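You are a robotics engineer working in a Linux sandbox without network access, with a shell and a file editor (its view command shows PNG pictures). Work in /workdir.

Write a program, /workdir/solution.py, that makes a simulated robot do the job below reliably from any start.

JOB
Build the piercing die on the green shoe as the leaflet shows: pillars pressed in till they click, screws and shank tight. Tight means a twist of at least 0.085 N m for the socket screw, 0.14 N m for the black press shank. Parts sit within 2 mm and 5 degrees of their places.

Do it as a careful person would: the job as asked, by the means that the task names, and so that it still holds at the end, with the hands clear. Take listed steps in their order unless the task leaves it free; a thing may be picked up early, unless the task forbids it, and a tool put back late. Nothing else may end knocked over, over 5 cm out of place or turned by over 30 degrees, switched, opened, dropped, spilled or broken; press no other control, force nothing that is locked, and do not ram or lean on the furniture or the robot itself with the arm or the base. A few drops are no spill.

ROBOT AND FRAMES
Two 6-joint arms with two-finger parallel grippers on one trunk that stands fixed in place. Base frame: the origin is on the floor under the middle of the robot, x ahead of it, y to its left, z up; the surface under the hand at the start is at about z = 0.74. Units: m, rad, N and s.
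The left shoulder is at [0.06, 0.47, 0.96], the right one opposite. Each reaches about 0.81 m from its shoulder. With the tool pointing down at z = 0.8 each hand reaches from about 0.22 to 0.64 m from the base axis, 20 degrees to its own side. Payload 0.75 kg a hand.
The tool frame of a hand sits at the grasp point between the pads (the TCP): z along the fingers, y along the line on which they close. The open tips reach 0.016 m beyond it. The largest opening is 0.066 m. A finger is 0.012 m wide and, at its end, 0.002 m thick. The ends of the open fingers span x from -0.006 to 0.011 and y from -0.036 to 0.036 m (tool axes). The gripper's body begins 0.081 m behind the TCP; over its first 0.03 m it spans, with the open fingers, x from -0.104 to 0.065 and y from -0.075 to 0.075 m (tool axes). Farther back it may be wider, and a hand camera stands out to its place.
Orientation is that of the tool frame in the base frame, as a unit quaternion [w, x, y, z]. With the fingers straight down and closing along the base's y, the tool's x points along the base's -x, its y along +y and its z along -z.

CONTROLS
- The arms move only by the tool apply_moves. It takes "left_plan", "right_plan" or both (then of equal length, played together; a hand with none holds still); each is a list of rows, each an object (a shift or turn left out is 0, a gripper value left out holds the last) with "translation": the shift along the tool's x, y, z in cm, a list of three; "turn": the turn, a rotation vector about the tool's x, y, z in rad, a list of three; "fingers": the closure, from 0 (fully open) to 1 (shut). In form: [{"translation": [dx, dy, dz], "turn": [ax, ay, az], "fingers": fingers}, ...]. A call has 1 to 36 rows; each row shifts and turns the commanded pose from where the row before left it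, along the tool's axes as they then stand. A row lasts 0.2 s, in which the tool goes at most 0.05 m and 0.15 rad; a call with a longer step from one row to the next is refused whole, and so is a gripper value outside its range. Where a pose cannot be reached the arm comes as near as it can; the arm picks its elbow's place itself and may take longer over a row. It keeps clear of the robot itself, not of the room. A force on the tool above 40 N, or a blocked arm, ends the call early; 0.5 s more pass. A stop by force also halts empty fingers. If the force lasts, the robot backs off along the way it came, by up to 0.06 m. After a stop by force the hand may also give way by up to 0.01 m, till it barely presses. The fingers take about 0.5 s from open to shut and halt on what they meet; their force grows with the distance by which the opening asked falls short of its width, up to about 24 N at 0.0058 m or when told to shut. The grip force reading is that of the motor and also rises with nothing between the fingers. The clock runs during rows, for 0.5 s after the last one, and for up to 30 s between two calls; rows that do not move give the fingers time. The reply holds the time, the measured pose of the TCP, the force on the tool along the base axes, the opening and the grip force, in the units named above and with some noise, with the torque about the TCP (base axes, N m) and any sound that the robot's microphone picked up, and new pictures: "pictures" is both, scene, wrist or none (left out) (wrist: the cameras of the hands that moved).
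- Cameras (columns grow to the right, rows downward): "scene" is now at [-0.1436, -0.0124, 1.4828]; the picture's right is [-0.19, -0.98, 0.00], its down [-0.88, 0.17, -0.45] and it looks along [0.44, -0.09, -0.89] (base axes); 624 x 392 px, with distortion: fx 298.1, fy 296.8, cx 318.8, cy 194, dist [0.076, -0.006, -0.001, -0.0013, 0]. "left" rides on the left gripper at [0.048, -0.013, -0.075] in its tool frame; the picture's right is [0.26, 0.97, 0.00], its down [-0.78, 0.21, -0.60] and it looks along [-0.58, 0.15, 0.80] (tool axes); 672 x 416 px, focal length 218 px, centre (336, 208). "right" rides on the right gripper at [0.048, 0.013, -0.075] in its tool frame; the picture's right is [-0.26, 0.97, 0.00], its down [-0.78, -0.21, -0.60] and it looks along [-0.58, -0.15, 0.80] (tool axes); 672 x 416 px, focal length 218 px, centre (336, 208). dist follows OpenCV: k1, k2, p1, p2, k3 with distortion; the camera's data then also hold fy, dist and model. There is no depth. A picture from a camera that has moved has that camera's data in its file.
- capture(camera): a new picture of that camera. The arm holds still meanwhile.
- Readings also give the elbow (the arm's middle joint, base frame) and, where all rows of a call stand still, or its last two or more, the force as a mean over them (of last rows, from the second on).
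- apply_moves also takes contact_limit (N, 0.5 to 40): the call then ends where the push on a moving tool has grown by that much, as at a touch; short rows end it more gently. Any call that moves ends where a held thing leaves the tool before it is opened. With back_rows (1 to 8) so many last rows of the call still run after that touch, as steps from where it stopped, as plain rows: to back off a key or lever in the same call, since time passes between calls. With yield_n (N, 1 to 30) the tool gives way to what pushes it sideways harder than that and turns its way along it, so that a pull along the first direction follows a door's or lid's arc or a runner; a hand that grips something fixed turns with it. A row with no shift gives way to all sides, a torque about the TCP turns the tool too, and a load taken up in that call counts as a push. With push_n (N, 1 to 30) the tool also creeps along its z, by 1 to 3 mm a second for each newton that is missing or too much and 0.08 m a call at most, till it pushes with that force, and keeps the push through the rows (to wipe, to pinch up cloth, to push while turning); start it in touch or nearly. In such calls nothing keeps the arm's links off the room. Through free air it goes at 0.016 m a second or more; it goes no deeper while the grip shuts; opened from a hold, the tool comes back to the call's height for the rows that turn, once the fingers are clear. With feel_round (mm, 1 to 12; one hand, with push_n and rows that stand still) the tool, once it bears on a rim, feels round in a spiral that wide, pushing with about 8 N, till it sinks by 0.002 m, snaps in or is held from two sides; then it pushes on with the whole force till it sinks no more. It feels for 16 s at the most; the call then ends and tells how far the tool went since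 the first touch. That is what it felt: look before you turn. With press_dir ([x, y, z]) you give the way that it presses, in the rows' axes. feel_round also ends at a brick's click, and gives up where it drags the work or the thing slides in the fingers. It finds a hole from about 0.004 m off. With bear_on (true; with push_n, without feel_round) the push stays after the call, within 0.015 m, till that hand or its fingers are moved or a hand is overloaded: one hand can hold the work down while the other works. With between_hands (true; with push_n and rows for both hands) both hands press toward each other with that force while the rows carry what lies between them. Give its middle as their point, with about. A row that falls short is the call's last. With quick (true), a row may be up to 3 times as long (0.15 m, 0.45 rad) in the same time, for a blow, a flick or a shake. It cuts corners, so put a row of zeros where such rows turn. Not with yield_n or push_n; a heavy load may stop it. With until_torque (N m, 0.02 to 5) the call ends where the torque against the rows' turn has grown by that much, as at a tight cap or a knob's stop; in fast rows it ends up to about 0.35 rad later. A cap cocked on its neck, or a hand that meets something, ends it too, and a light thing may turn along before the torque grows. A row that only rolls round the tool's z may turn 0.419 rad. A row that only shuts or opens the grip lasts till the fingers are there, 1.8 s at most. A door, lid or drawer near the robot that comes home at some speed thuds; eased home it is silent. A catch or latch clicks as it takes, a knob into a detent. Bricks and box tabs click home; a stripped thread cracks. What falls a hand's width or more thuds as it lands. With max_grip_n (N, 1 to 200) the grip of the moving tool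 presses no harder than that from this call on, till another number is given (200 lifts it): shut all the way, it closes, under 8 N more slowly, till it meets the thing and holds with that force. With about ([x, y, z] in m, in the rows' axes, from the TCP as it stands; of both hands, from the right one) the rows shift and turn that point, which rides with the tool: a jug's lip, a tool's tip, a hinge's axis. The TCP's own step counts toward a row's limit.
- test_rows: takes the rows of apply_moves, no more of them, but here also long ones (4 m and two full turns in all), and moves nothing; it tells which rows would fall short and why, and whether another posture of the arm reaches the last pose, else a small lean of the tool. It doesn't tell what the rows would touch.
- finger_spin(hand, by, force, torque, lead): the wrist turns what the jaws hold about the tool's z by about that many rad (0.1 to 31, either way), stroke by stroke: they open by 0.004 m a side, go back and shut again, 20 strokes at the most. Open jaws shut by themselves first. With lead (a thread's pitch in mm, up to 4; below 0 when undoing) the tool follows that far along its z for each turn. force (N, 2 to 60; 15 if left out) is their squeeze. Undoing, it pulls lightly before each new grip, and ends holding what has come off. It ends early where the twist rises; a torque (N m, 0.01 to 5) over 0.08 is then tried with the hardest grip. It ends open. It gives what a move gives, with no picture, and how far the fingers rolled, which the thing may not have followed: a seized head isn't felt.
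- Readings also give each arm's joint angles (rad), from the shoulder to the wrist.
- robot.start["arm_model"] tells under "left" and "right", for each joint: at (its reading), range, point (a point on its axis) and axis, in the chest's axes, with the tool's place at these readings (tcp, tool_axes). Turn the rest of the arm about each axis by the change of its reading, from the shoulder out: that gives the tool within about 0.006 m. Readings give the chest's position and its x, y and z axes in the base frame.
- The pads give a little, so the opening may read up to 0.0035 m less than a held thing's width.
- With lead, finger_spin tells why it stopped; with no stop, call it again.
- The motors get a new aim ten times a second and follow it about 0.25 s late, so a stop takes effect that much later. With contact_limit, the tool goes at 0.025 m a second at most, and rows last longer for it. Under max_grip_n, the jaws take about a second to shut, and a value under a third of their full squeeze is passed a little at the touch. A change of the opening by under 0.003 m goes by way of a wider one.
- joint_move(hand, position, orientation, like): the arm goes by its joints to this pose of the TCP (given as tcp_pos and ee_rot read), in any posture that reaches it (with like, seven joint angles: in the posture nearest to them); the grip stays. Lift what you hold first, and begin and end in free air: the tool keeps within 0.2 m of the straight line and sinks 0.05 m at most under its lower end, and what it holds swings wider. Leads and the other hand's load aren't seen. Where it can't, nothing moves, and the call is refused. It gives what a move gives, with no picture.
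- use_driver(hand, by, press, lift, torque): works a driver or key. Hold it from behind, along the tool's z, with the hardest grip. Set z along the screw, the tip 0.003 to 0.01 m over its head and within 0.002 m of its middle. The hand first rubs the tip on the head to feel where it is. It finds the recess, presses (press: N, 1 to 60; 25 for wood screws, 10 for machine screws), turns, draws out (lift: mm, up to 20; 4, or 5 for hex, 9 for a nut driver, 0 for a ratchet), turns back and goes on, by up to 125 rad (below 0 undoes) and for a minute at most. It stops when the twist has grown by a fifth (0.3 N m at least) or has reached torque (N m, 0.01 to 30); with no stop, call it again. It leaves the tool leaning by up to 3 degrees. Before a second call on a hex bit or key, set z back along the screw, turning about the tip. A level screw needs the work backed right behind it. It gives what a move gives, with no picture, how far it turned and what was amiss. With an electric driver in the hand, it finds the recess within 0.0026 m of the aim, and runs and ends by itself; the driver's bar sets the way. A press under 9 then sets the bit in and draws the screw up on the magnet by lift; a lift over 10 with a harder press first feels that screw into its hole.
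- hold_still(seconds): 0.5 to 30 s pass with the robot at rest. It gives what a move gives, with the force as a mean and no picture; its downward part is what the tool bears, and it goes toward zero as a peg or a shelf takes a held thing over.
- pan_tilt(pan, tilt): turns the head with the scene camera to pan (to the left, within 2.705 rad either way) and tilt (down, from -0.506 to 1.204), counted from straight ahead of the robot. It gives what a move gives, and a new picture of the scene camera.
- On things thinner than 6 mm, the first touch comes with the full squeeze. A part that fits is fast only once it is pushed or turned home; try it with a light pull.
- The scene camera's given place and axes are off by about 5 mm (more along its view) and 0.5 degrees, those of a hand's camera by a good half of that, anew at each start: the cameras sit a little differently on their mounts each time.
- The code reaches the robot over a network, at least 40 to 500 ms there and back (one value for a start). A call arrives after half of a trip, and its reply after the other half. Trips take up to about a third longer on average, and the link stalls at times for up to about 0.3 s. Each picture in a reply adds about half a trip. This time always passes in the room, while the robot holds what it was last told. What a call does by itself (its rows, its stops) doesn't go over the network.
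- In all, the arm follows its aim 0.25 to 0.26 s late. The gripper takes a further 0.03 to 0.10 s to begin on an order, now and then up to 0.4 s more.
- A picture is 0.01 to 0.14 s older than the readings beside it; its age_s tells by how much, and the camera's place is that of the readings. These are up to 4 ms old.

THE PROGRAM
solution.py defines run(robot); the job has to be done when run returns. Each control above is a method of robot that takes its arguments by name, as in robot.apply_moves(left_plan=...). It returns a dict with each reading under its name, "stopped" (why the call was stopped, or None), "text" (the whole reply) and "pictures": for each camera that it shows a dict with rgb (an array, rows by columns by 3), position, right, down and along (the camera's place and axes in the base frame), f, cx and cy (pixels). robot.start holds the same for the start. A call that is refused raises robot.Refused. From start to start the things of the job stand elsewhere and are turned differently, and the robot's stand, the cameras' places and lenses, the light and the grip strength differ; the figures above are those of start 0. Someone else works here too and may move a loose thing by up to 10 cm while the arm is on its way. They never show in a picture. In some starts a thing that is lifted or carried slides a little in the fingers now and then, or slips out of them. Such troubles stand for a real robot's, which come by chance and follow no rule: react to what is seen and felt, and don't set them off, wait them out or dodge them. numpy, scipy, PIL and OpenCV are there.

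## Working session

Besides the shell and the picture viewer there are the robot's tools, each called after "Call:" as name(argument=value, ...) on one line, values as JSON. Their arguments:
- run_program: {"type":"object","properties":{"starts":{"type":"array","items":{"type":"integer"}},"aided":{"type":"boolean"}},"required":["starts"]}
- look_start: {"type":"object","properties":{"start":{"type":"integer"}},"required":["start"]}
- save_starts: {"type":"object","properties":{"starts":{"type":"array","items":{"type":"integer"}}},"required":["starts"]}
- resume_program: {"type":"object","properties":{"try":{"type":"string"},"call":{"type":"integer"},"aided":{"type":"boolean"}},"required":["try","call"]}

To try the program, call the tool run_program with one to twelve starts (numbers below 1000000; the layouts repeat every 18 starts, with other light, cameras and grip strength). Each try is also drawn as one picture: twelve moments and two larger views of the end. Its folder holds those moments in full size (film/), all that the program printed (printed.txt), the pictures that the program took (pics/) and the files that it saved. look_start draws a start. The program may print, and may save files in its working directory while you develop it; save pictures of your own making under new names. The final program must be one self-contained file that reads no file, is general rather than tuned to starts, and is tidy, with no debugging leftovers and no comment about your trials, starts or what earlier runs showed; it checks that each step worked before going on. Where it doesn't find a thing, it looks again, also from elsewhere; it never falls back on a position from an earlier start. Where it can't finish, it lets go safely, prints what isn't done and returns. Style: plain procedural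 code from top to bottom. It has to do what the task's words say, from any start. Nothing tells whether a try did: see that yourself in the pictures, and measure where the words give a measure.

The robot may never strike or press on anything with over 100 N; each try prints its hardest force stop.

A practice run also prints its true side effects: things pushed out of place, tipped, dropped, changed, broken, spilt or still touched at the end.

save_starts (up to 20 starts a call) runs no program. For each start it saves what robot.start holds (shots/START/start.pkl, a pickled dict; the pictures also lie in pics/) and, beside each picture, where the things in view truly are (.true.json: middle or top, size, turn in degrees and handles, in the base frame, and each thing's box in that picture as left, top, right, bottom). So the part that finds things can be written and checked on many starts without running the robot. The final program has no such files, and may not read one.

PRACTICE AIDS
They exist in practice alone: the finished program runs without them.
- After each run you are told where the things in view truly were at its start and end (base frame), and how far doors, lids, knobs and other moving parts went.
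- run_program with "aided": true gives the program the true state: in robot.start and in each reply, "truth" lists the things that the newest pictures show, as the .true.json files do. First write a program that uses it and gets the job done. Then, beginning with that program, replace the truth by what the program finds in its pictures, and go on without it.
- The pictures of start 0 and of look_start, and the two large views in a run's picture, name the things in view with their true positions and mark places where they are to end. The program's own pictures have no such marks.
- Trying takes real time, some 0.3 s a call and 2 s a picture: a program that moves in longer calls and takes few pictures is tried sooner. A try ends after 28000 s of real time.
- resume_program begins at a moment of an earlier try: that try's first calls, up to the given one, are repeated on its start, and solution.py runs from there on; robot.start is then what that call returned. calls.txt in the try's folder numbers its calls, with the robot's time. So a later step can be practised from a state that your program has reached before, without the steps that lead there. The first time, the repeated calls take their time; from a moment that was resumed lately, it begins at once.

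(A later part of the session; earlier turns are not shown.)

Call:
run_program(starts=[0,1,2,4,5,6,7,8,10,12,13,16])

```text
start 0: the program ran to its end; ended at 119 s after 46 calls; force stops 0; side effects: none; picture: runs/012_start0/film.png
truly, at the start (base frame, m): bright die plate middle [0.31, 0.206, 0.765], turned -78.0 degrees; black stripper plate middle [0.408, 0.226, 0.765], turned -78.0 degrees; red die spring middle [0.262, 0.067, 0.763], turned 1.0 degrees; red die spring middle [0.317, -0.069, 0.763], turned 70.0 degrees; piercing punch middle [0.526, 0.295, 0.777], turned -108.0 degrees; piercing punch middle [0.515, 0.26, 0.777], turned -108.0 degrees; piercing punch middle [0.504, 0.226, 0.777], turned -108.0 degrees; piercing punch middle [0.493, 0.192, 0.777], turned -108.0 degrees; grey punch plate middle [0.261, -0.299, 0.765], turned -79.0 degrees; blue pressure plate middle [0.349, -0.282, 0.765], turned -79.0 degrees; guide pillar middle [0.557, 0.39, 0.819], turned -108.0 degrees; socket screw middle [0.489, -0.151, 0.757], turned 145.0 degrees; guide pillar middle [0.54, 0.337, 0.819], turned -108.0 degrees; socket screw middle [0.517, 0.127, 0.757], turned 128.0 degrees; black press shank middle [0.553, -0.076, 0.765], turned 129.0 degrees; green die shoe middle [0.449, 0.0, 0.762], turned -90.0 degrees
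truly, at the end (base frame, m): bright die plate middle [0.31, 0.206, 0.765], turned -78.0 degrees; black stripper plate middle [0.408, 0.226, 0.765], turned -78.0 degrees; red die spring middle [0.262, 0.067, 0.763], turned 1.0 degrees; red die spring middle [0.317, -0.069, 0.763], turned 70.0 degrees; piercing punch middle [0.526, 0.295, 0.777], turned -108.0 degrees; piercing punch middle [0.515, 0.26, 0.777], turned -108.0 degrees; piercing punch middle [0.504, 0.226, 0.777], turned -108.0 degrees; piercing punch middle [0.493, 0.192, 0.777], turned -108.0 degrees; grey punch plate middle [0.261, -0.299, 0.765], turned -79.0 degrees; blue pressure plate middle [0.349, -0.282, 0.765], turned -79.0 degrees; guide pillar middle [0.557, 0.39, 0.819], turned -108.0 degrees; socket screw middle [0.489, -0.151, 0.757], turned 145.0 degrees; guide pillar middle [0.54, 0.337, 0.819], turned -108.0 degrees; socket screw middle [0.517, 0.127, 0.757], turned 128.0 degrees; black press shank middle [0.553, -0.076, 0.765], turned 129.0 degrees; orange hex key middle [0.446, -0.389, 0.809], turned -100.0 degrees

start 1: the program ran to its end; ended at 110 s after 46 calls; force stops 0; side effects: none; picture: runs/012_start1/film.png
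truly, at the start (base frame, m): bright die plate middle [0.311, 0.238, 0.765], turned -71.0 degrees; black stripper plate middle [0.406, 0.271, 0.765], turned -71.0 degrees; red die spring middle [0.612, 0.039, 0.763], turned 58.0 degrees; red die spring middle [0.318, 0.11, 0.763], turned 152.0 degrees; piercing punch middle [0.569, 0.271, 0.777], turned -75.0 degrees; piercing punch middle [0.578, 0.236, 0.777], turned -75.0 degrees; piercing punch middle [0.587, 0.201, 0.777], turned -75.0 degrees; piercing punch middle [0.597, 0.166, 0.777], turned -75.0 degrees; grey punch plate middle [0.316, -0.304, 0.765], turned -78.0 degrees; blue pressure plate middle [0.404, -0.285, 0.765], turned -78.0 degrees; guide pillar middle [0.543, 0.367, 0.819], turned -75.0 degrees; socket screw middle [0.328, -0.07, 0.757], turned -177.0 degrees; guide pillar middle [0.557, 0.314, 0.819], turned -75.0 degrees; socket screw middle [0.47, 0.152, 0.757], turned 99.0 degrees; black press shank middle [0.298, -0.16, 0.765], turned -83.0 degrees; plate rest middle [0.358, 0.254, 0.75], turned -71.0 degrees
truly, at the end (base frame, m): bright die plate middle [0.311, 0.238, 0.765], turned -71.0 degrees; black stripper plate middle [0.406, 0.271, 0.765], turned -71.0 degrees; red die spring middle [0.612, 0.039, 0.763], turned 58.0 degrees; red die spring middle [0.318, 0.11, 0.763], turned 152.0 degrees; piercing punch middle [0.569, 0.271, 0.777], turned -75.0 degrees; piercing punch middle [0.587, 0.201, 0.777], turned -75.0 degrees; grey punch plate middle [0.316, -0.304, 0.765], turned -78.0 degrees; blue pressure plate middle [0.404, -0.285, 0.765], turned -78.0 degrees; guide pillar middle [0.543, 0.367, 0.819], turned -75.0 degrees; socket screw middle [0.328, -0.07, 0.757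], turned -177.0 degrees; guide pillar middle [0.557, 0.314, 0.819], turned -75.0 degrees; socket screw middle [0.47, 0.152, 0.757], turned 99.0 degrees; black press shank middle [0.298, -0.16, 0.765], turned -83.0 degrees; plate rest middle [0.36, -0.295, 0.75], turned -78.0 degrees; plate rest middle [0.358, 0.254, 0.75], turned -71.0 degrees; orange hex key middle [0.603, -0.315, 0.809], turned -76.0 degrees

start 2: the program ran to its end; ended at 106 s after 46 calls; force stops 0; side effects: none; picture: runs/012_start2/film.png
truly, at the start (base frame, m): bright die plate middle [0.316, 0.238, 0.765], turned -78.0 degrees; black stripper plate middle [0.414, 0.258, 0.765], turned -78.0 degrees; red die spring middle [0.34, 0.131, 0.763], turned 145.0 degrees; red die spring middle [0.378, 0.023, 0.763], turned 149.0 degrees; piercing punch middle [0.554, 0.324, 0.777], turned -103.0 degrees; piercing punch middle [0.546, 0.289, 0.777], turned -103.0 degrees; piercing punch middle [0.537, 0.254, 0.777], turned -103.0 degrees; piercing punch middle [0.529, 0.219, 0.777], turned -103.0 degrees; grey punch plate middle [0.374, -0.187, 0.765], turned -103.0 degrees; blue pressure plate middle [0.462, -0.207, 0.765], turned -103.0 degrees; guide pillar middle [0.576, 0.422, 0.819], turned -103.0 degrees; socket screw middle [0.28, -0.13, 0.757], turned 117.0 degrees; guide pillar middle [0.564, 0.368, 0.819], turned -103.0 degrees; socket screw middle [0.421, 0.075, 0.757], turned -31.0 degrees; black press shank middle [0.609, -0.308, 0.765], turned 8.0 degrees; plate rest middle [0.365, 0.248, 0.75], turned -78.0 degrees
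truly, at the end (base frame, m): bright die plate middle [0.316, 0.238, 0.765], turned -78.0 degrees; black stripper plate middle [0.414, 0.258, 0.765], turned -78.0 degrees; red die spring middle [0.34, 0.131, 0.763], turned 145.0 degrees; red die spring middle [0.378, 0.023, 0.763], turned 149.0 degrees; piercing punch middle [0.554, 0.324, 0.777], turned -103.0 degrees; piercing punch middle [0.546, 0.289, 0.777], turned -103.0 degrees; piercing punch middle [0.537, 0.254, 0.777], turned -103.0 degrees; grey punch plate middle [0.374, -0.187, 0.765], turned -103.0 degrees; blue pressure plate middle [0.462, -0.207, 0.765], turned -103.0 degrees; guide pillar middle [0.576, 0.422, 0.819], turned -103.0 degrees; socket screw middle [0.28, -0.13, 0.757], turned 117.0 degrees; guide pillar middle [0.564, 0.368, 0.819], turned -103.0 degrees; socket screw middle [0.421, 0.075, 0.757], turned -31.0 degrees; black press shank middle [0.609, -0.308, 0.765], turned 8.0 degrees; plate rest middle [0.365, 0.248, 0.75], turned -78.0 degrees; orange hex key middle [0.564, -0.29, 0.809], turned -90.0 degrees

start 4: the program ran to its end; ended at 110 s after 46 calls; force stops 0; side effects: none; picture: runs/012_start4/film.png
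truly, at the start (base frame, m): bright die plate middle [0.38, 0.147, 0.765], turned -75.0 degrees; black stripper plate middle [0.476, 0.173, 0.765], turned -75.0 degrees; red die spring middle [0.378, -0.079, 0.763], turned -77.0 degrees; red die spring middle [0.39, -0.245, 0.763], turned -40.0 degrees; piercing punch middle [0.602, 0.131, 0.777], turned -90.0 degrees; piercing punch middle [0.602, 0.059, 0.777], turned -90.0 degrees; grey punch plate middle [0.35, -0.383, 0.765], turned -92.0 degrees; blue pressure plate middle [0.44, -0.386, 0.765], turned -92.0 degrees; guide pillar middle [0.601, 0.267, 0.819], turned -90.0 degrees; socket screw middle [0.319, -0.254, 0.757], turned 70.0 degrees; guide pillar middle [0.601, 0.212, 0.819], turned -90.0 degrees; socket screw middle [0.505, -0.324, 0.757], turned 81.0 degrees; black press shank middle [0.514, -0.432, 0.765], turned -96.0 degrees; steel wire length middle [0.406, 0.805, 0.766], turned -90.0 degrees; wire rest middle [0.406, 0.805, 0.753], turned -90.0 degrees; knurled thumb nut middle [0.474, 0.855, 0.747], turned -90.0 degrees
truly, at the end (base frame, m): bright die plate middle [0.38, 0.147, 0.765], turned -75.0 degrees; black stripper plate middle [0.476, 0.173, 0.765], turned -75.0 degrees; red die spring middle [0.378, -0.079, 0.763], turned -77.0 degrees; red die spring middle [0.39, -0.245, 0.763], turned -40.0 degrees; piercing punch middle [0.602, 0.095, 0.777], turned -90.0 degrees; piercing punch middle [0.602, 0.059, 0.777], turned -90.0 degrees; grey punch plate middle [0.35, -0.383, 0.765], turned -92.0 degrees; blue pressure plate middle [0.44, -0.386, 0.765], turned -92.0 degrees; guide pillar middle [0.601, 0.267, 0.819], turned -90.0 degrees; socket screw middle [0.319, -0.254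, 0.757], turned 70.0 degrees; guide pillar middle [0.601, 0.212, 0.819], turned -90.0 degrees; socket screw middle [0.505, -0.324, 0.757], turned 81.0 degrees; black press shank middle [0.514, -0.432, 0.765], turned -96.0 degrees; plate rest middle [0.395, -0.384, 0.75], turned -92.0 degrees; orange hex key middle [0.564, -0.44, 0.809], turned -90.0 degrees; drilled block middle [0.564, -0.362, 0.771], turned -90.0 degrees

start 5: the program ran to its end; ended at 126 s after 46 calls; force stops 0; side effects: none; picture: runs/012_start5/film.png
truly, at the start (base frame, m): bright die plate middle [0.368, 0.226, 0.765], turned -117.0 degrees; black stripper plate middle [0.457, 0.181, 0.765], turned -117.0 degrees; red die spring middle [0.317, -0.245, 0.763], turned 165.0 degrees; red die spring middle [0.402, -0.109, 0.763], turned -48.0 degrees; piercing punch middle [0.605, 0.261, 0.777], turned -62.0 degrees; piercing punch middle [0.622, 0.229, 0.777], turned -62.0 degrees; piercing punch middle [0.639, 0.197, 0.777], turned -62.0 degrees; piercing punch middle [0.656, 0.165, 0.777], turned -62.0 degrees; grey punch plate middle [0.404, -0.266, 0.765], turned -103.0 degrees; blue pressure plate middle [0.491, -0.287, 0.765], turned -103.0 degrees; guide pillar middle [0.559, 0.349, 0.819], turned -62.0 degrees; guide pillar middle [0.584, 0.301, 0.819], turned -62.0 degrees; socket screw middle [0.684, -0.156, 0.757], turned 168.0 degrees; black press shank middle [0.701, -0.324, 0.765], turned -41.0 degrees; plate rest middle [0.413, 0.204, 0.75], turned -117.0 degrees; green die shoe middle [0.549, -0.05, 0.762], turned -90.0 degrees
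truly, at the end (base frame, m): bright die plate middle [0.368, 0.226, 0.765], turned -117.0 degrees; black stripper plate middle [0.457, 0.181, 0.765], turned -117.0 degrees; red die spring middle [0.317, -0.245, 0.763], turned 165.0 degrees; red die spring middle [0.402, -0.109, 0.763], turned -48.0 degrees; piercing punch middle [0.605, 0.261, 0.777], turned -62.0 degrees; piercing punch middle [0.656, 0.165, 0.777], turned -62.0 degrees; grey punch plate middle [0.404, -0.266, 0.765], turned -103.0 degrees; blue pressure plate middle [0.491, -0.287, 0.765], turned -103.0 degrees; guide pillar middle [0.559, 0.349, 0.819], turned -62.0 degrees; socket screw middle [0.557, -0.392, 0.757], turned 22.0 degrees; guide pillar middle [0.584, 0.301, 0.819], turned -62.0 degrees; socket screw middle [0.684, -0.156, 0.757], turned 168.0 degrees; black press shank middle [0.701, -0.324, 0.765], turned -41.0 degrees; plate rest middle [0.447, -0.276, 0.75], turned -103.0 degrees; orange hex key middle [0.614, -0.39, 0.809], turned -90.0 degrees; plate rest middle [0.413, 0.204, 0.75], turned -117.0 degrees

start 6: the program ran to its end; ended at 117 s after 46 calls; force stops 0; side effects: none; picture: runs/012_start6/film.png
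truly, at the start (base frame, m): bright die plate middle [0.26, 0.158, 0.765], turned -68.0 degrees; black stripper plate middle [0.353, 0.195, 0.765], turned -68.0 degrees; red die spring middle [0.445, 0.101, 0.763], turned -57.0 degrees; red die spring middle [0.331, 0.052, 0.763], turned -162.0 degrees; piercing punch middle [0.513, 0.266, 0.777], turned -75.0 degrees; piercing punch middle [0.522, 0.231, 0.777], turned -75.0 degrees; piercing punch middle [0.531, 0.196, 0.777], turned -75.0 degrees; piercing punch middle [0.54, 0.161, 0.777], turned -75.0 degrees; grey punch plate middle [0.323, -0.304, 0.765], turned -82.0 degrees; blue pressure plate middle [0.412, -0.291, 0.765], turned -82.0 degrees; guide pillar middle [0.488, 0.363, 0.819], turned -75.0 degrees; guide pillar middle [0.501, 0.309, 0.819], turned -75.0 degrees; socket screw middle [0.479, -0.202, 0.757], turned -79.0 degrees; black press shank middle [0.221, -0.28, 0.765], turned 11.0 degrees; plate rest middle [0.307, 0.176, 0.75], turned -68.0 degrees; drilled block middle [0.513, 0.266, 0.76], turned -75.0 degrees
truly, at the end (base frame, m): bright die plate middle [0.26, 0.158, 0.765], turned -68.0 degrees; black stripper plate middle [0.353, 0.195, 0.765], turned -68.0 degrees; red die spring middle [0.445, 0.101, 0.763], turned -57.0 degrees; red die spring middle [0.331, 0.052, 0.763], turned -162.0 degrees; piercing punch middle [0.513, 0.266, 0.777], turned -75.0 degrees; piercing punch middle [0.522, 0.231, 0.777], turned -75.0 degrees; grey punch plate middle [0.323, -0.304, 0.765], turned -82.0 degrees; blue pressure plate middle [0.412, -0.291, 0.765], turned -82.0 degrees; guide pillar middle [0.488, 0.363, 0.819], turned -75.0 degrees; socket screw middle [0.488, 0.115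, 0.757], turned 93.0 degrees; guide pillar middle [0.501, 0.309, 0.819], turned -75.0 degrees; socket screw middle [0.479, -0.202, 0.757], turned -79.0 degrees; black press shank middle [0.221, -0.28, 0.765], turned 11.0 degrees; orange hex key middle [0.506, -0.409, 0.809], turned -88.0 degrees; plate rest middle [0.367, -0.298, 0.75], turned -82.0 degrees; drilled block middle [0.503, -0.331, 0.771], turned -88.0 degrees

start 7: the program ran to its end; ended at 108 s after 46 calls; force stops 0; side effects: none; picture: runs/012_start7/film.png
truly, at the start (base frame, m): bright die plate middle [0.286, 0.296, 0.765], turned -94.0 degrees; black stripper plate middle [0.385, 0.289, 0.765], turned -94.0 degrees; red die spring middle [0.215, 0.253, 0.763], turned 137.0 degrees; red die spring middle [0.282, 0.091, 0.763], turned -173.0 degrees; piercing punch middle [0.5, 0.286, 0.777], turned -97.0 degrees; piercing punch middle [0.496, 0.25, 0.777], turned -97.0 degrees; piercing punch middle [0.492, 0.214, 0.777], turned -97.0 degrees; piercing punch middle [0.488, 0.178, 0.777], turned -97.0 degrees; grey punch plate middle [0.246, -0.229, 0.765], turned -75.0 degrees; blue pressure plate middle [0.333, -0.205, 0.765], turned -75.0 degrees; guide pillar middle [0.512, 0.385, 0.819], turned -97.0 degrees; socket screw middle [0.515, -0.337, 0.757], turned -26.0 degrees; guide pillar middle [0.506, 0.33, 0.819], turned -97.0 degrees; socket screw middle [0.455, -0.078, 0.757], turned -104.0 degrees; black press shank middle [0.483, -0.025, 0.765], turned 31.0 degrees; green die shoe middle [0.399, 0.05, 0.762], turned -90.0 degrees
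truly, at the end (base frame, m): bright die plate middle [0.286, 0.296, 0.765], turned -94.0 degrees; black stripper plate middle [0.385, 0.289, 0.765], turned -94.0 degrees; red die spring middle [0.215, 0.253, 0.763], turned 137.0 degrees; red die spring middle [0.282, 0.091, 0.763], turned -173.0 degrees; piercing punch middle [0.5, 0.286, 0.777], turned -97.0 degrees; piercing punch middle [0.496, 0.25, 0.777], turned -97.0 degrees; piercing punch middle [0.492, 0.214, 0.777], turned -97.0 degrees; piercing punch middle [0.488, 0.178, 0.777], turned -97.0 degrees; grey punch plate middle [0.246, -0.229, 0.765], turned -75.0 degrees; blue pressure plate middle [0.333, -0.205, 0.765], turned -75.0 degrees; guide pillar middle [0.512, 0.385, 0.819], turned -97.0 degrees; socket screw middle [0.515, -0.337, 0.757], turned -26.0 degrees; guide pillar middle [0.506, 0.33, 0.819], turned -97.0 degrees; socket screw middle [0.455, -0.078, 0.757], turned -104.0 degrees; black press shank middle [0.483, -0.025, 0.765], turned 31.0 degrees; orange hex key middle [0.439, -0.343, 0.809], turned -93.0 degrees

start 8: the program ran to its end; ended at 107 s after 46 calls; force stops 0; side effects: none; picture: runs/012_start8/film.png
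truly, at the start (base frame, m): bright die plate middle [0.427, 0.349, 0.765], turned -88.0 degrees; black stripper plate middle [0.527, 0.352, 0.765], turned -88.0 degrees; red die spring middle [0.645, 0.208, 0.763], turned 176.0 degrees; red die spring middle [0.389, 0.022, 0.763], turned -70.0 degrees; piercing punch middle [0.634, 0.403, 0.777], turned -106.0 degrees; piercing punch middle [0.624, 0.369, 0.777], turned -106.0 degrees; piercing punch middle [0.614, 0.334, 0.777], turned -106.0 degrees; piercing punch middle [0.604, 0.3, 0.777], turned -106.0 degrees; grey punch plate middle [0.414, -0.165, 0.765], turned -90.0 degrees; blue pressure plate middle [0.504, -0.165, 0.765], turned -90.0 degrees; guide pillar middle [0.661, 0.5, 0.819], turned -106.0 degrees; socket screw middle [0.34, -0.163, 0.757], turned -137.0 degrees; guide pillar middle [0.646, 0.447, 0.819], turned -106.0 degrees; socket screw middle [0.633, 0.067, 0.757], turned -98.0 degrees; black press shank middle [0.56, -0.128, 0.765], turned 102.0 degrees; plate rest middle [0.477, 0.351, 0.75], turned -88.0 degrees
truly, at the end (base frame, m): bright die plate middle [0.427, 0.349, 0.765], turned -88.0 degrees; black stripper plate middle [0.527, 0.352, 0.765], turned -88.0 degrees; red die spring middle [0.645, 0.208, 0.763], turned 176.0 degrees; red die spring middle [0.389, 0.022, 0.763], turned -70.0 degrees; piercing punch middle [0.634, 0.403, 0.777], turned -106.0 degrees; piercing punch middle [0.624, 0.369, 0.777], turned -106.0 degrees; piercing punch middle [0.614, 0.334, 0.777], turned -106.0 degrees; piercing punch middle [0.604, 0.3, 0.777], turned -106.0 degrees; grey punch plate middle [0.414, -0.165, 0.765], turned -90.0 degrees; blue pressure plate middle [0.504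, -0.165, 0.765], turned -90.0 degrees; guide pillar middle [0.661, 0.5, 0.819], turned -106.0 degrees; socket screw middle [0.34, -0.163, 0.757], turned -137.0 degrees; guide pillar middle [0.646, 0.447, 0.819], turned -106.0 degrees; socket screw middle [0.633, 0.067, 0.757], turned -98.0 degrees; black press shank middle [0.56, -0.128, 0.765], turned 102.0 degrees; plate rest middle [0.477, 0.351, 0.75], turned -88.0 degrees

start 10: the program ran to its end; ended at 114 s after 46 calls; force stops 0; side effects: none; picture: runs/012_start10/film.png
truly, at the start (base frame, m): bright die plate middle [0.415, 0.258, 0.765], turned -103.0 degrees; black stripper plate middle [0.512, 0.236, 0.765], turned -103.0 degrees; red die spring middle [0.396, -0.044, 0.763], turned -73.0 degrees; red die spring middle [0.411, -0.096, 0.763], turned -118.0 degrees; grey punch plate middle [0.436, -0.242, 0.765], turned -96.0 degrees; blue pressure plate middle [0.526, -0.252, 0.765], turned -96.0 degrees; guide pillar middle [0.618, 0.384, 0.819], turned -95.0 degrees; guide pillar middle [0.613, 0.329, 0.819], turned -95.0 degrees; black press shank middle [0.348, -0.316, 0.765], turned 151.0 degrees; steel wire length middle [0.456, 0.905, 0.766], turned -90.0 degrees; wire rest middle [0.456, 0.905, 0.753], turned -90.0 degrees; plate rest middle [0.481, -0.247, 0.75], turned -96.0 degrees; green die shoe middle [0.549, 0.0, 0.762], turned -90.0 degrees; knurled thumb nut middle [0.524, 0.955, 0.747], turned -90.0 degrees
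truly, at the end (base frame, m): bright die plate middle [0.415, 0.258, 0.765], turned -103.0 degrees; black stripper plate middle [0.512, 0.236, 0.765], turned -103.0 degrees; red die spring middle [0.396, -0.044, 0.763], turned -73.0 degrees; red die spring middle [0.411, -0.096, 0.763], turned -118.0 degrees; piercing punch middle [0.609, 0.285, 0.777], turned -95.0 degrees; piercing punch middle [0.606, 0.249, 0.777], turned -95.0 degrees; grey punch plate middle [0.436, -0.242, 0.765], turned -96.0 degrees; blue pressure plate middle [0.526, -0.252, 0.765], turned -96.0 degrees; guide pillar middle [0.618, 0.384, 0.819], turned -95.0 degrees; socket screw middle [0.477, 0.054, 0.757], turned 69.0 degrees; guide pillar middle [0.613, 0.329, 0.819], turned -95.0 degrees; socket screw middle [0.436, 0.042, 0.757], turned 143.0 degrees; black press shank middle [0.348, -0.316, 0.765], turned 151.0 degrees; plate rest middle [0.463, 0.247, 0.75], turned -103.0 degrees; plate rest middle [0.481, -0.247, 0.75], turned -96.0 degrees

start 12: the program ran to its end; ended at 110 s after 46 calls; force stops 0; side effects: none; picture: runs/012_start12/film.png
truly, at the start (base frame, m): bright die plate middle [0.262, 0.246, 0.765], turned -70.0 degrees; black stripper plate middle [0.356, 0.28, 0.765], turned -70.0 degrees; red die spring middle [0.438, 0.308, 0.763], turned 1.0 degrees; red die spring middle [0.322, 0.008, 0.763], turned -60.0 degrees; piercing punch middle [0.542, 0.264, 0.777], turned -99.0 degrees; piercing punch middle [0.536, 0.229, 0.777], turned -99.0 degrees; piercing punch middle [0.53, 0.193, 0.777], turned -99.0 degrees; piercing punch middle [0.525, 0.158, 0.777], turned -99.0 degrees; grey punch plate middle [0.273, -0.251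, 0.765], turned -88.0 degrees; blue pressure plate middle [0.363, -0.249, 0.765], turned -88.0 degrees; guide pillar middle [0.557, 0.363, 0.819], turned -99.0 degrees; socket screw middle [0.482, -0.238, 0.757], turned 26.0 degrees; guide pillar middle [0.549, 0.309, 0.819], turned -99.0 degrees; socket screw middle [0.463, -0.162, 0.757], turned 167.0 degrees; black press shank middle [0.595, -0.158, 0.753], turned -77.0 degrees; green die shoe middle [0.449, 0.0, 0.762], turned -90.0 degrees
truly, at the end (base frame, m): bright die plate middle [0.262, 0.246, 0.765], turned -70.0 degrees; black stripper plate middle [0.356, 0.28, 0.765], turned -70.0 degrees; red die spring middle [0.438, 0.308, 0.763], turned 1.0 degrees; red die spring middle [0.322, 0.008, 0.763], turned -60.0 degrees; piercing punch middle [0.542, 0.264, 0.777], turned -99.0 degrees; piercing punch middle [0.536, 0.229, 0.777], turned -99.0 degrees; grey punch plate middle [0.273, -0.251, 0.765], turned -88.0 degrees; blue pressure plate middle [0.363, -0.249, 0.765], turned -88.0 degrees; guide pillar middle [0.557, 0.363, 0.819], turned -99.0 degrees; socket screw middle [0.482, -0.238, 0.757], turned 26.0 degrees; guide pillar middle [0.549, 0.309, 0.819], turned -99.0 degrees; socket screw middle [0.463, -0.162, 0.757], turned 167.0 degrees; black press shank middle [0.595, -0.158, 0.753], turned -77.0 degrees; plate rest middle [0.309, 0.263, 0.75], turned -70.0 degrees; plate rest middle [0.318, -0.25, 0.75], turned -88.0 degrees; orange hex key middle [0.552, -0.307, 0.809], turned -85.0 degrees

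start 13: the program ran to its end; ended at 126 s after 46 calls; force stops 0; side effects: none; picture: runs/012_start13/film.png
truly, at the start (base frame, m): bright die plate middle [0.282, 0.258, 0.765], turned -74.0 degrees; black stripper plate middle [0.378, 0.286, 0.765], turned -74.0 degrees; red die spring middle [0.331, 0.059, 0.763], turned 58.0 degrees; red die spring middle [0.567, 0.109, 0.763], turned -107.0 degrees; piercing punch middle [0.507, 0.276, 0.777], turned -89.0 degrees; piercing punch middle [0.507, 0.24, 0.777], turned -89.0 degrees; piercing punch middle [0.508, 0.204, 0.777], turned -89.0 degrees; piercing punch middle [0.508, 0.168, 0.777], turned -89.0 degrees; grey punch plate middle [0.294, -0.219, 0.765], turned -98.0 degrees; blue pressure plate middle [0.383, -0.231, 0.765], turned -98.0 degrees; guide pillar middle [0.505, 0.376, 0.819], turned -89.0 degrees; socket screw middle [0.585, -0.14, 0.757], turned 116.0 degrees; guide pillar middle [0.506, 0.321, 0.819], turned -89.0 degrees; socket screw middle [0.663, -0.224, 0.757], turned 156.0 degrees; black press shank middle [0.554, 0.033, 0.765], turned 66.0 degrees; green die shoe middle [0.449, 0.0, 0.762], turned -90.0 degrees
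truly, at the end (base frame, m): bright die plate middle [0.282, 0.258, 0.765], turned -74.0 degrees; black stripper plate middle [0.378, 0.286, 0.765], turned -74.0 degrees; red die spring middle [0.331, 0.059, 0.763], turned 58.0 degrees; red die spring middle [0.567, 0.109, 0.763], turned -107.0 degrees; piercing punch middle [0.507, 0.276, 0.777], turned -89.0 degrees; piercing punch middle [0.507, 0.24, 0.777], turned -89.0 degrees; piercing punch middle [0.508, 0.204, 0.777], turned -89.0 degrees; piercing punch middle [0.508, 0.168, 0.777], turned -89.0 degrees; grey punch plate middle [0.294, -0.219, 0.765], turned -98.0 degrees; blue pressure plate middle [0.383, -0.231, 0.765], turned -98.0 degrees; guide pillar middle [0.505, 0.376, 0.819], turned -89.0 degrees; socket screw middle [0.585, -0.14, 0.757], turned 116.0 degrees; guide pillar middle [0.506, 0.321, 0.819], turned -89.0 degrees; socket screw middle [0.663, -0.224, 0.757], turned 156.0 degrees; black press shank middle [0.554, 0.033, 0.765], turned 66.0 degrees; orange hex key middle [0.514, -0.34, 0.809], turned -90.0 degrees

start 16: the program ran to its end; ended at 110 s after 46 calls; force stops 0; side effects: none; picture: runs/012_start16/film.png
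truly, at the start (base frame, m): bright die plate middle [0.383, 0.251, 0.765], turned -112.0 degrees; black stripper plate middle [0.476, 0.213, 0.765], turned -112.0 degrees; red die spring middle [0.652, -0.018, 0.763], turned -121.0 degrees; red die spring middle [0.429, 0.013, 0.763], turned 99.0 degrees; piercing punch middle [0.6, 0.312, 0.777], turned -102.0 degrees; piercing punch middle [0.593, 0.277, 0.777], turned -102.0 degrees; piercing punch middle [0.585, 0.242, 0.777], turned -102.0 degrees; piercing punch middle [0.577, 0.207, 0.777], turned -102.0 degrees; grey punch plate middle [0.429, -0.264, 0.765], turned -99.0 degrees; blue pressure plate middle [0.517, -0.279, 0.765], turned -99.0 degrees; guide pillar middle [0.622, 0.41, 0.819], turned -102.0 degrees; socket screw middle [0.344, -0.133, 0.757], turned -105.0 degrees; guide pillar middle [0.61, 0.356, 0.819], turned -102.0 degrees; socket screw middle [0.381, -0.011, 0.757], turned -138.0 degrees; black press shank middle [0.323, -0.191, 0.765], turned -126.0 degrees; plate rest middle [0.43, 0.232, 0.75], turned -112.0 degrees
truly, at the end (base frame, m): bright die plate middle [0.383, 0.251, 0.765], turned -112.0 degrees; black stripper plate middle [0.476, 0.213, 0.765], turned -112.0 degrees; red die spring middle [0.652, -0.018, 0.763], turned -121.0 degrees; red die spring middle [0.429, 0.013, 0.763], turned 99.0 degrees; piercing punch middle [0.6, 0.312, 0.777], turned -102.0 degrees; piercing punch middle [0.593, 0.277, 0.777], turned -102.0 degrees; piercing punch middle [0.585, 0.242, 0.777], turned -102.0 degrees; piercing punch middle [0.577, 0.207, 0.777], turned -102.0 degrees; grey punch plate middle [0.429, -0.264, 0.765], turned -99.0 degrees; blue pressure plate middle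 [0.517, -0.279, 0.765], turned -99.0 degrees; guide pillar middle [0.622, 0.41, 0.819], turned -102.0 degrees; socket screw middle [0.344, -0.133, 0.757], turned -105.0 degrees; guide pillar middle [0.61, 0.356, 0.819], turned -102.0 degrees; socket screw middle [0.381, -0.011, 0.757], turned -138.0 degrees; black press shank middle [0.323, -0.191, 0.765], turned -126.0 degrees; plate rest middle [0.473, -0.271, 0.75], turned -99.0 degrees
```

```bash
cd /workdir; cat runs/012_start5/out.txt; du -sh runs/012_start5; df -h . | tail -1
```

```text
left 7.4 False [ -4.8   3.    0.   -1.5   1.2 -10.5] [ 0.9  1.3 -0.8]
left 11.5 False [ 3.4 -3.7  1.4  0.1  4.3  7. ] [-1.7 -0.3  0.9]
left 15.5 False [-2.6  4.9 -1.5  2.1  0.1  0.3] [ 0.7  0.3 -1.5]
   fix [ 1.1  0.6 -0.1 -1.1 -0.  -3.9] [-0.1 -0.2 -0.2]
   fix [-1.1 -0.9  2.1  0.9 -6.1  0.1] [ 0.6 -0.1 -0.2]
   fix [ 2.9  1.3  0.5 -0.7 -2.   3.1] [-0.3 -1.  -0.6]
left 22.3 False [ 0.6  0.2 -0.6 -0.2  2.   2. ] [-0.3 -0.1 -0. ]
left 24.8 False [ -2.5 -11.3  11.   -0.7  -4.8  -3.2] [-0.3  2.3  2.6]
left 28.9 False [ 3.1  9.  -1.2 -3.  -6.9  2.9] [ 0.3 -1.2 -4.1]
left 32.0 False [ 0.7 -4.  -1.6 -0.1  0.8 -0.8] [-0.1 -0.5  2.7]
left 36.2 False [-0.1  3.4  0.   0.6 -2.1 -1.9] [ 0.2 -0.4 -1.7]
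   fix [ 0.7 -2.9  0.3  0.7  3.2 -0.2] [-0.8  0.3  1.3]
   fix [-1.7 -2.3 -0.5  2.1 -0.8  0.8] [0.5 0.1 1.3]
   fix [ 1.1 -1.6 -1.5  3.   1.  -0.2] [-0.8 -0.8  1.2]
left 43.8 False [ 0.4  2.7 -5.3  0.  -3.6  4.8] [ 0.7 -2.2  0.3]
left 47.4 False [-0.7 -0.3  1.8 -3.   1.3  1.1] [ 0.1  1.2 -0.4]
left 52.5 False [ 0.1 -4.3  2.4  0.3  2.3 -0.6] [-0.6  0.9  1.3]
   fix [-2.9  0.7 -2.5 -0.4  0.9 -5.1] [1.5 0.3 0.4]
   fix [-0.9  0.4 -1.  -0.3 -3.4  1.9] [ 0.9 -0.6  0.1]
   fix [ 2.9  0.4  0.4 -2.  -3.   1.9] [-0.6 -0.9 -0.3]
left 60.4 False [-0.3 -0.4 -7.8  0.9  4.1  4.3] [ 0.7 -0.9  2.3]
right 68.1 False [-1.3  2.3  6.4  0.1 -2.8 -5.5] [-0.6 -0.9 -2.5]
right 72.2 False [-1.1 -0.3 -6.1  0.4  0.8  4. ] [1.7 0.8 1.8]
right 76.1 False [ 1.4  0.7  1.3 -0.4  2.4 -2.7] [-0.9 -0.  -0.7]
   fix [-2.8  1.7 -3.4  3.   3.3 -1.8] [ 0.5 -0.3  0.3]
   fix [-0.4 -2.   1.4  3.2  1.5  0.2] [-0.9  0.   0.3]
   fix [-0.7  0.8  2.   0.1 -1.   0.2] [-0.2 -0.4 -0.9]
right 83.0 False [-3.7  0.6  2.4  3.7 -0.2 -5. ] [-0.1 -1.3 -1.2]
right 85.6 False [ 2.9 -0.8 -3.1 -2.7  6.5 -1.2] [-1.   0.4  1.3]
right 89.7 False [ 1.2  2.9 -2.1 -1.1 -5.9 -2.1] [ 1.1  0.9 -0.4]
right 92.9 False [ 0.4  1.5 -1.7 -2.2 -1.   3.2] [ 0.5  0.3 -0.3]
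right 97.1 False [-1.7 -6.3  6.4  6.8  0.5 -3.9] [-1.4 -1.2  0.9]
   fix [ 0.3  4.5 -6.2  0.1 -1.4 -1.9] [ 0.9  1.6 -0.2]
   fix [-0.7  3.5  0.7 -0.3 -1.1  3.1] [ 0.3 -0.2 -1.9]
   fix [-0.4  3.4 -0.5  2.9 -0.3 -1.9] [-0.2  0.3 -1.6]
right 104.6 False [ 1.5  2.9 -1.7  4.9  1.7  0.8] [-1.1  0.6 -1.1]
right 108.1 False [-0.4 -1.8  2.  -4.9  0.2 -3.9] [ 0.4 -1.2  0.2]
right 113.3 False [-0.1  6.2 -3.4  2.2 -0.2  1.4] [ 0.1  1.  -1.9]
   fix [-2.5  0.  -0.   2.2 -1.5 -2.9] [ 0.8 -0.1  0. ]
   fix [-2.6 -0.2 -0.4  2.1  1.3 -2.9] [ 0.6 -0.5  0.2]
   fix [ 0.7 -0.4 -0.7 -5.2  1.2  1.1] [ 0.6 -0.4  0.4]
right 121.4 False [-2.4 -0.7 -2.2  0.8  0.7  2.3] [ 1.  -0.3  0.9]
33M	runs/012_start5
/dev/vda        252G  2.4G   79G   3% /
```

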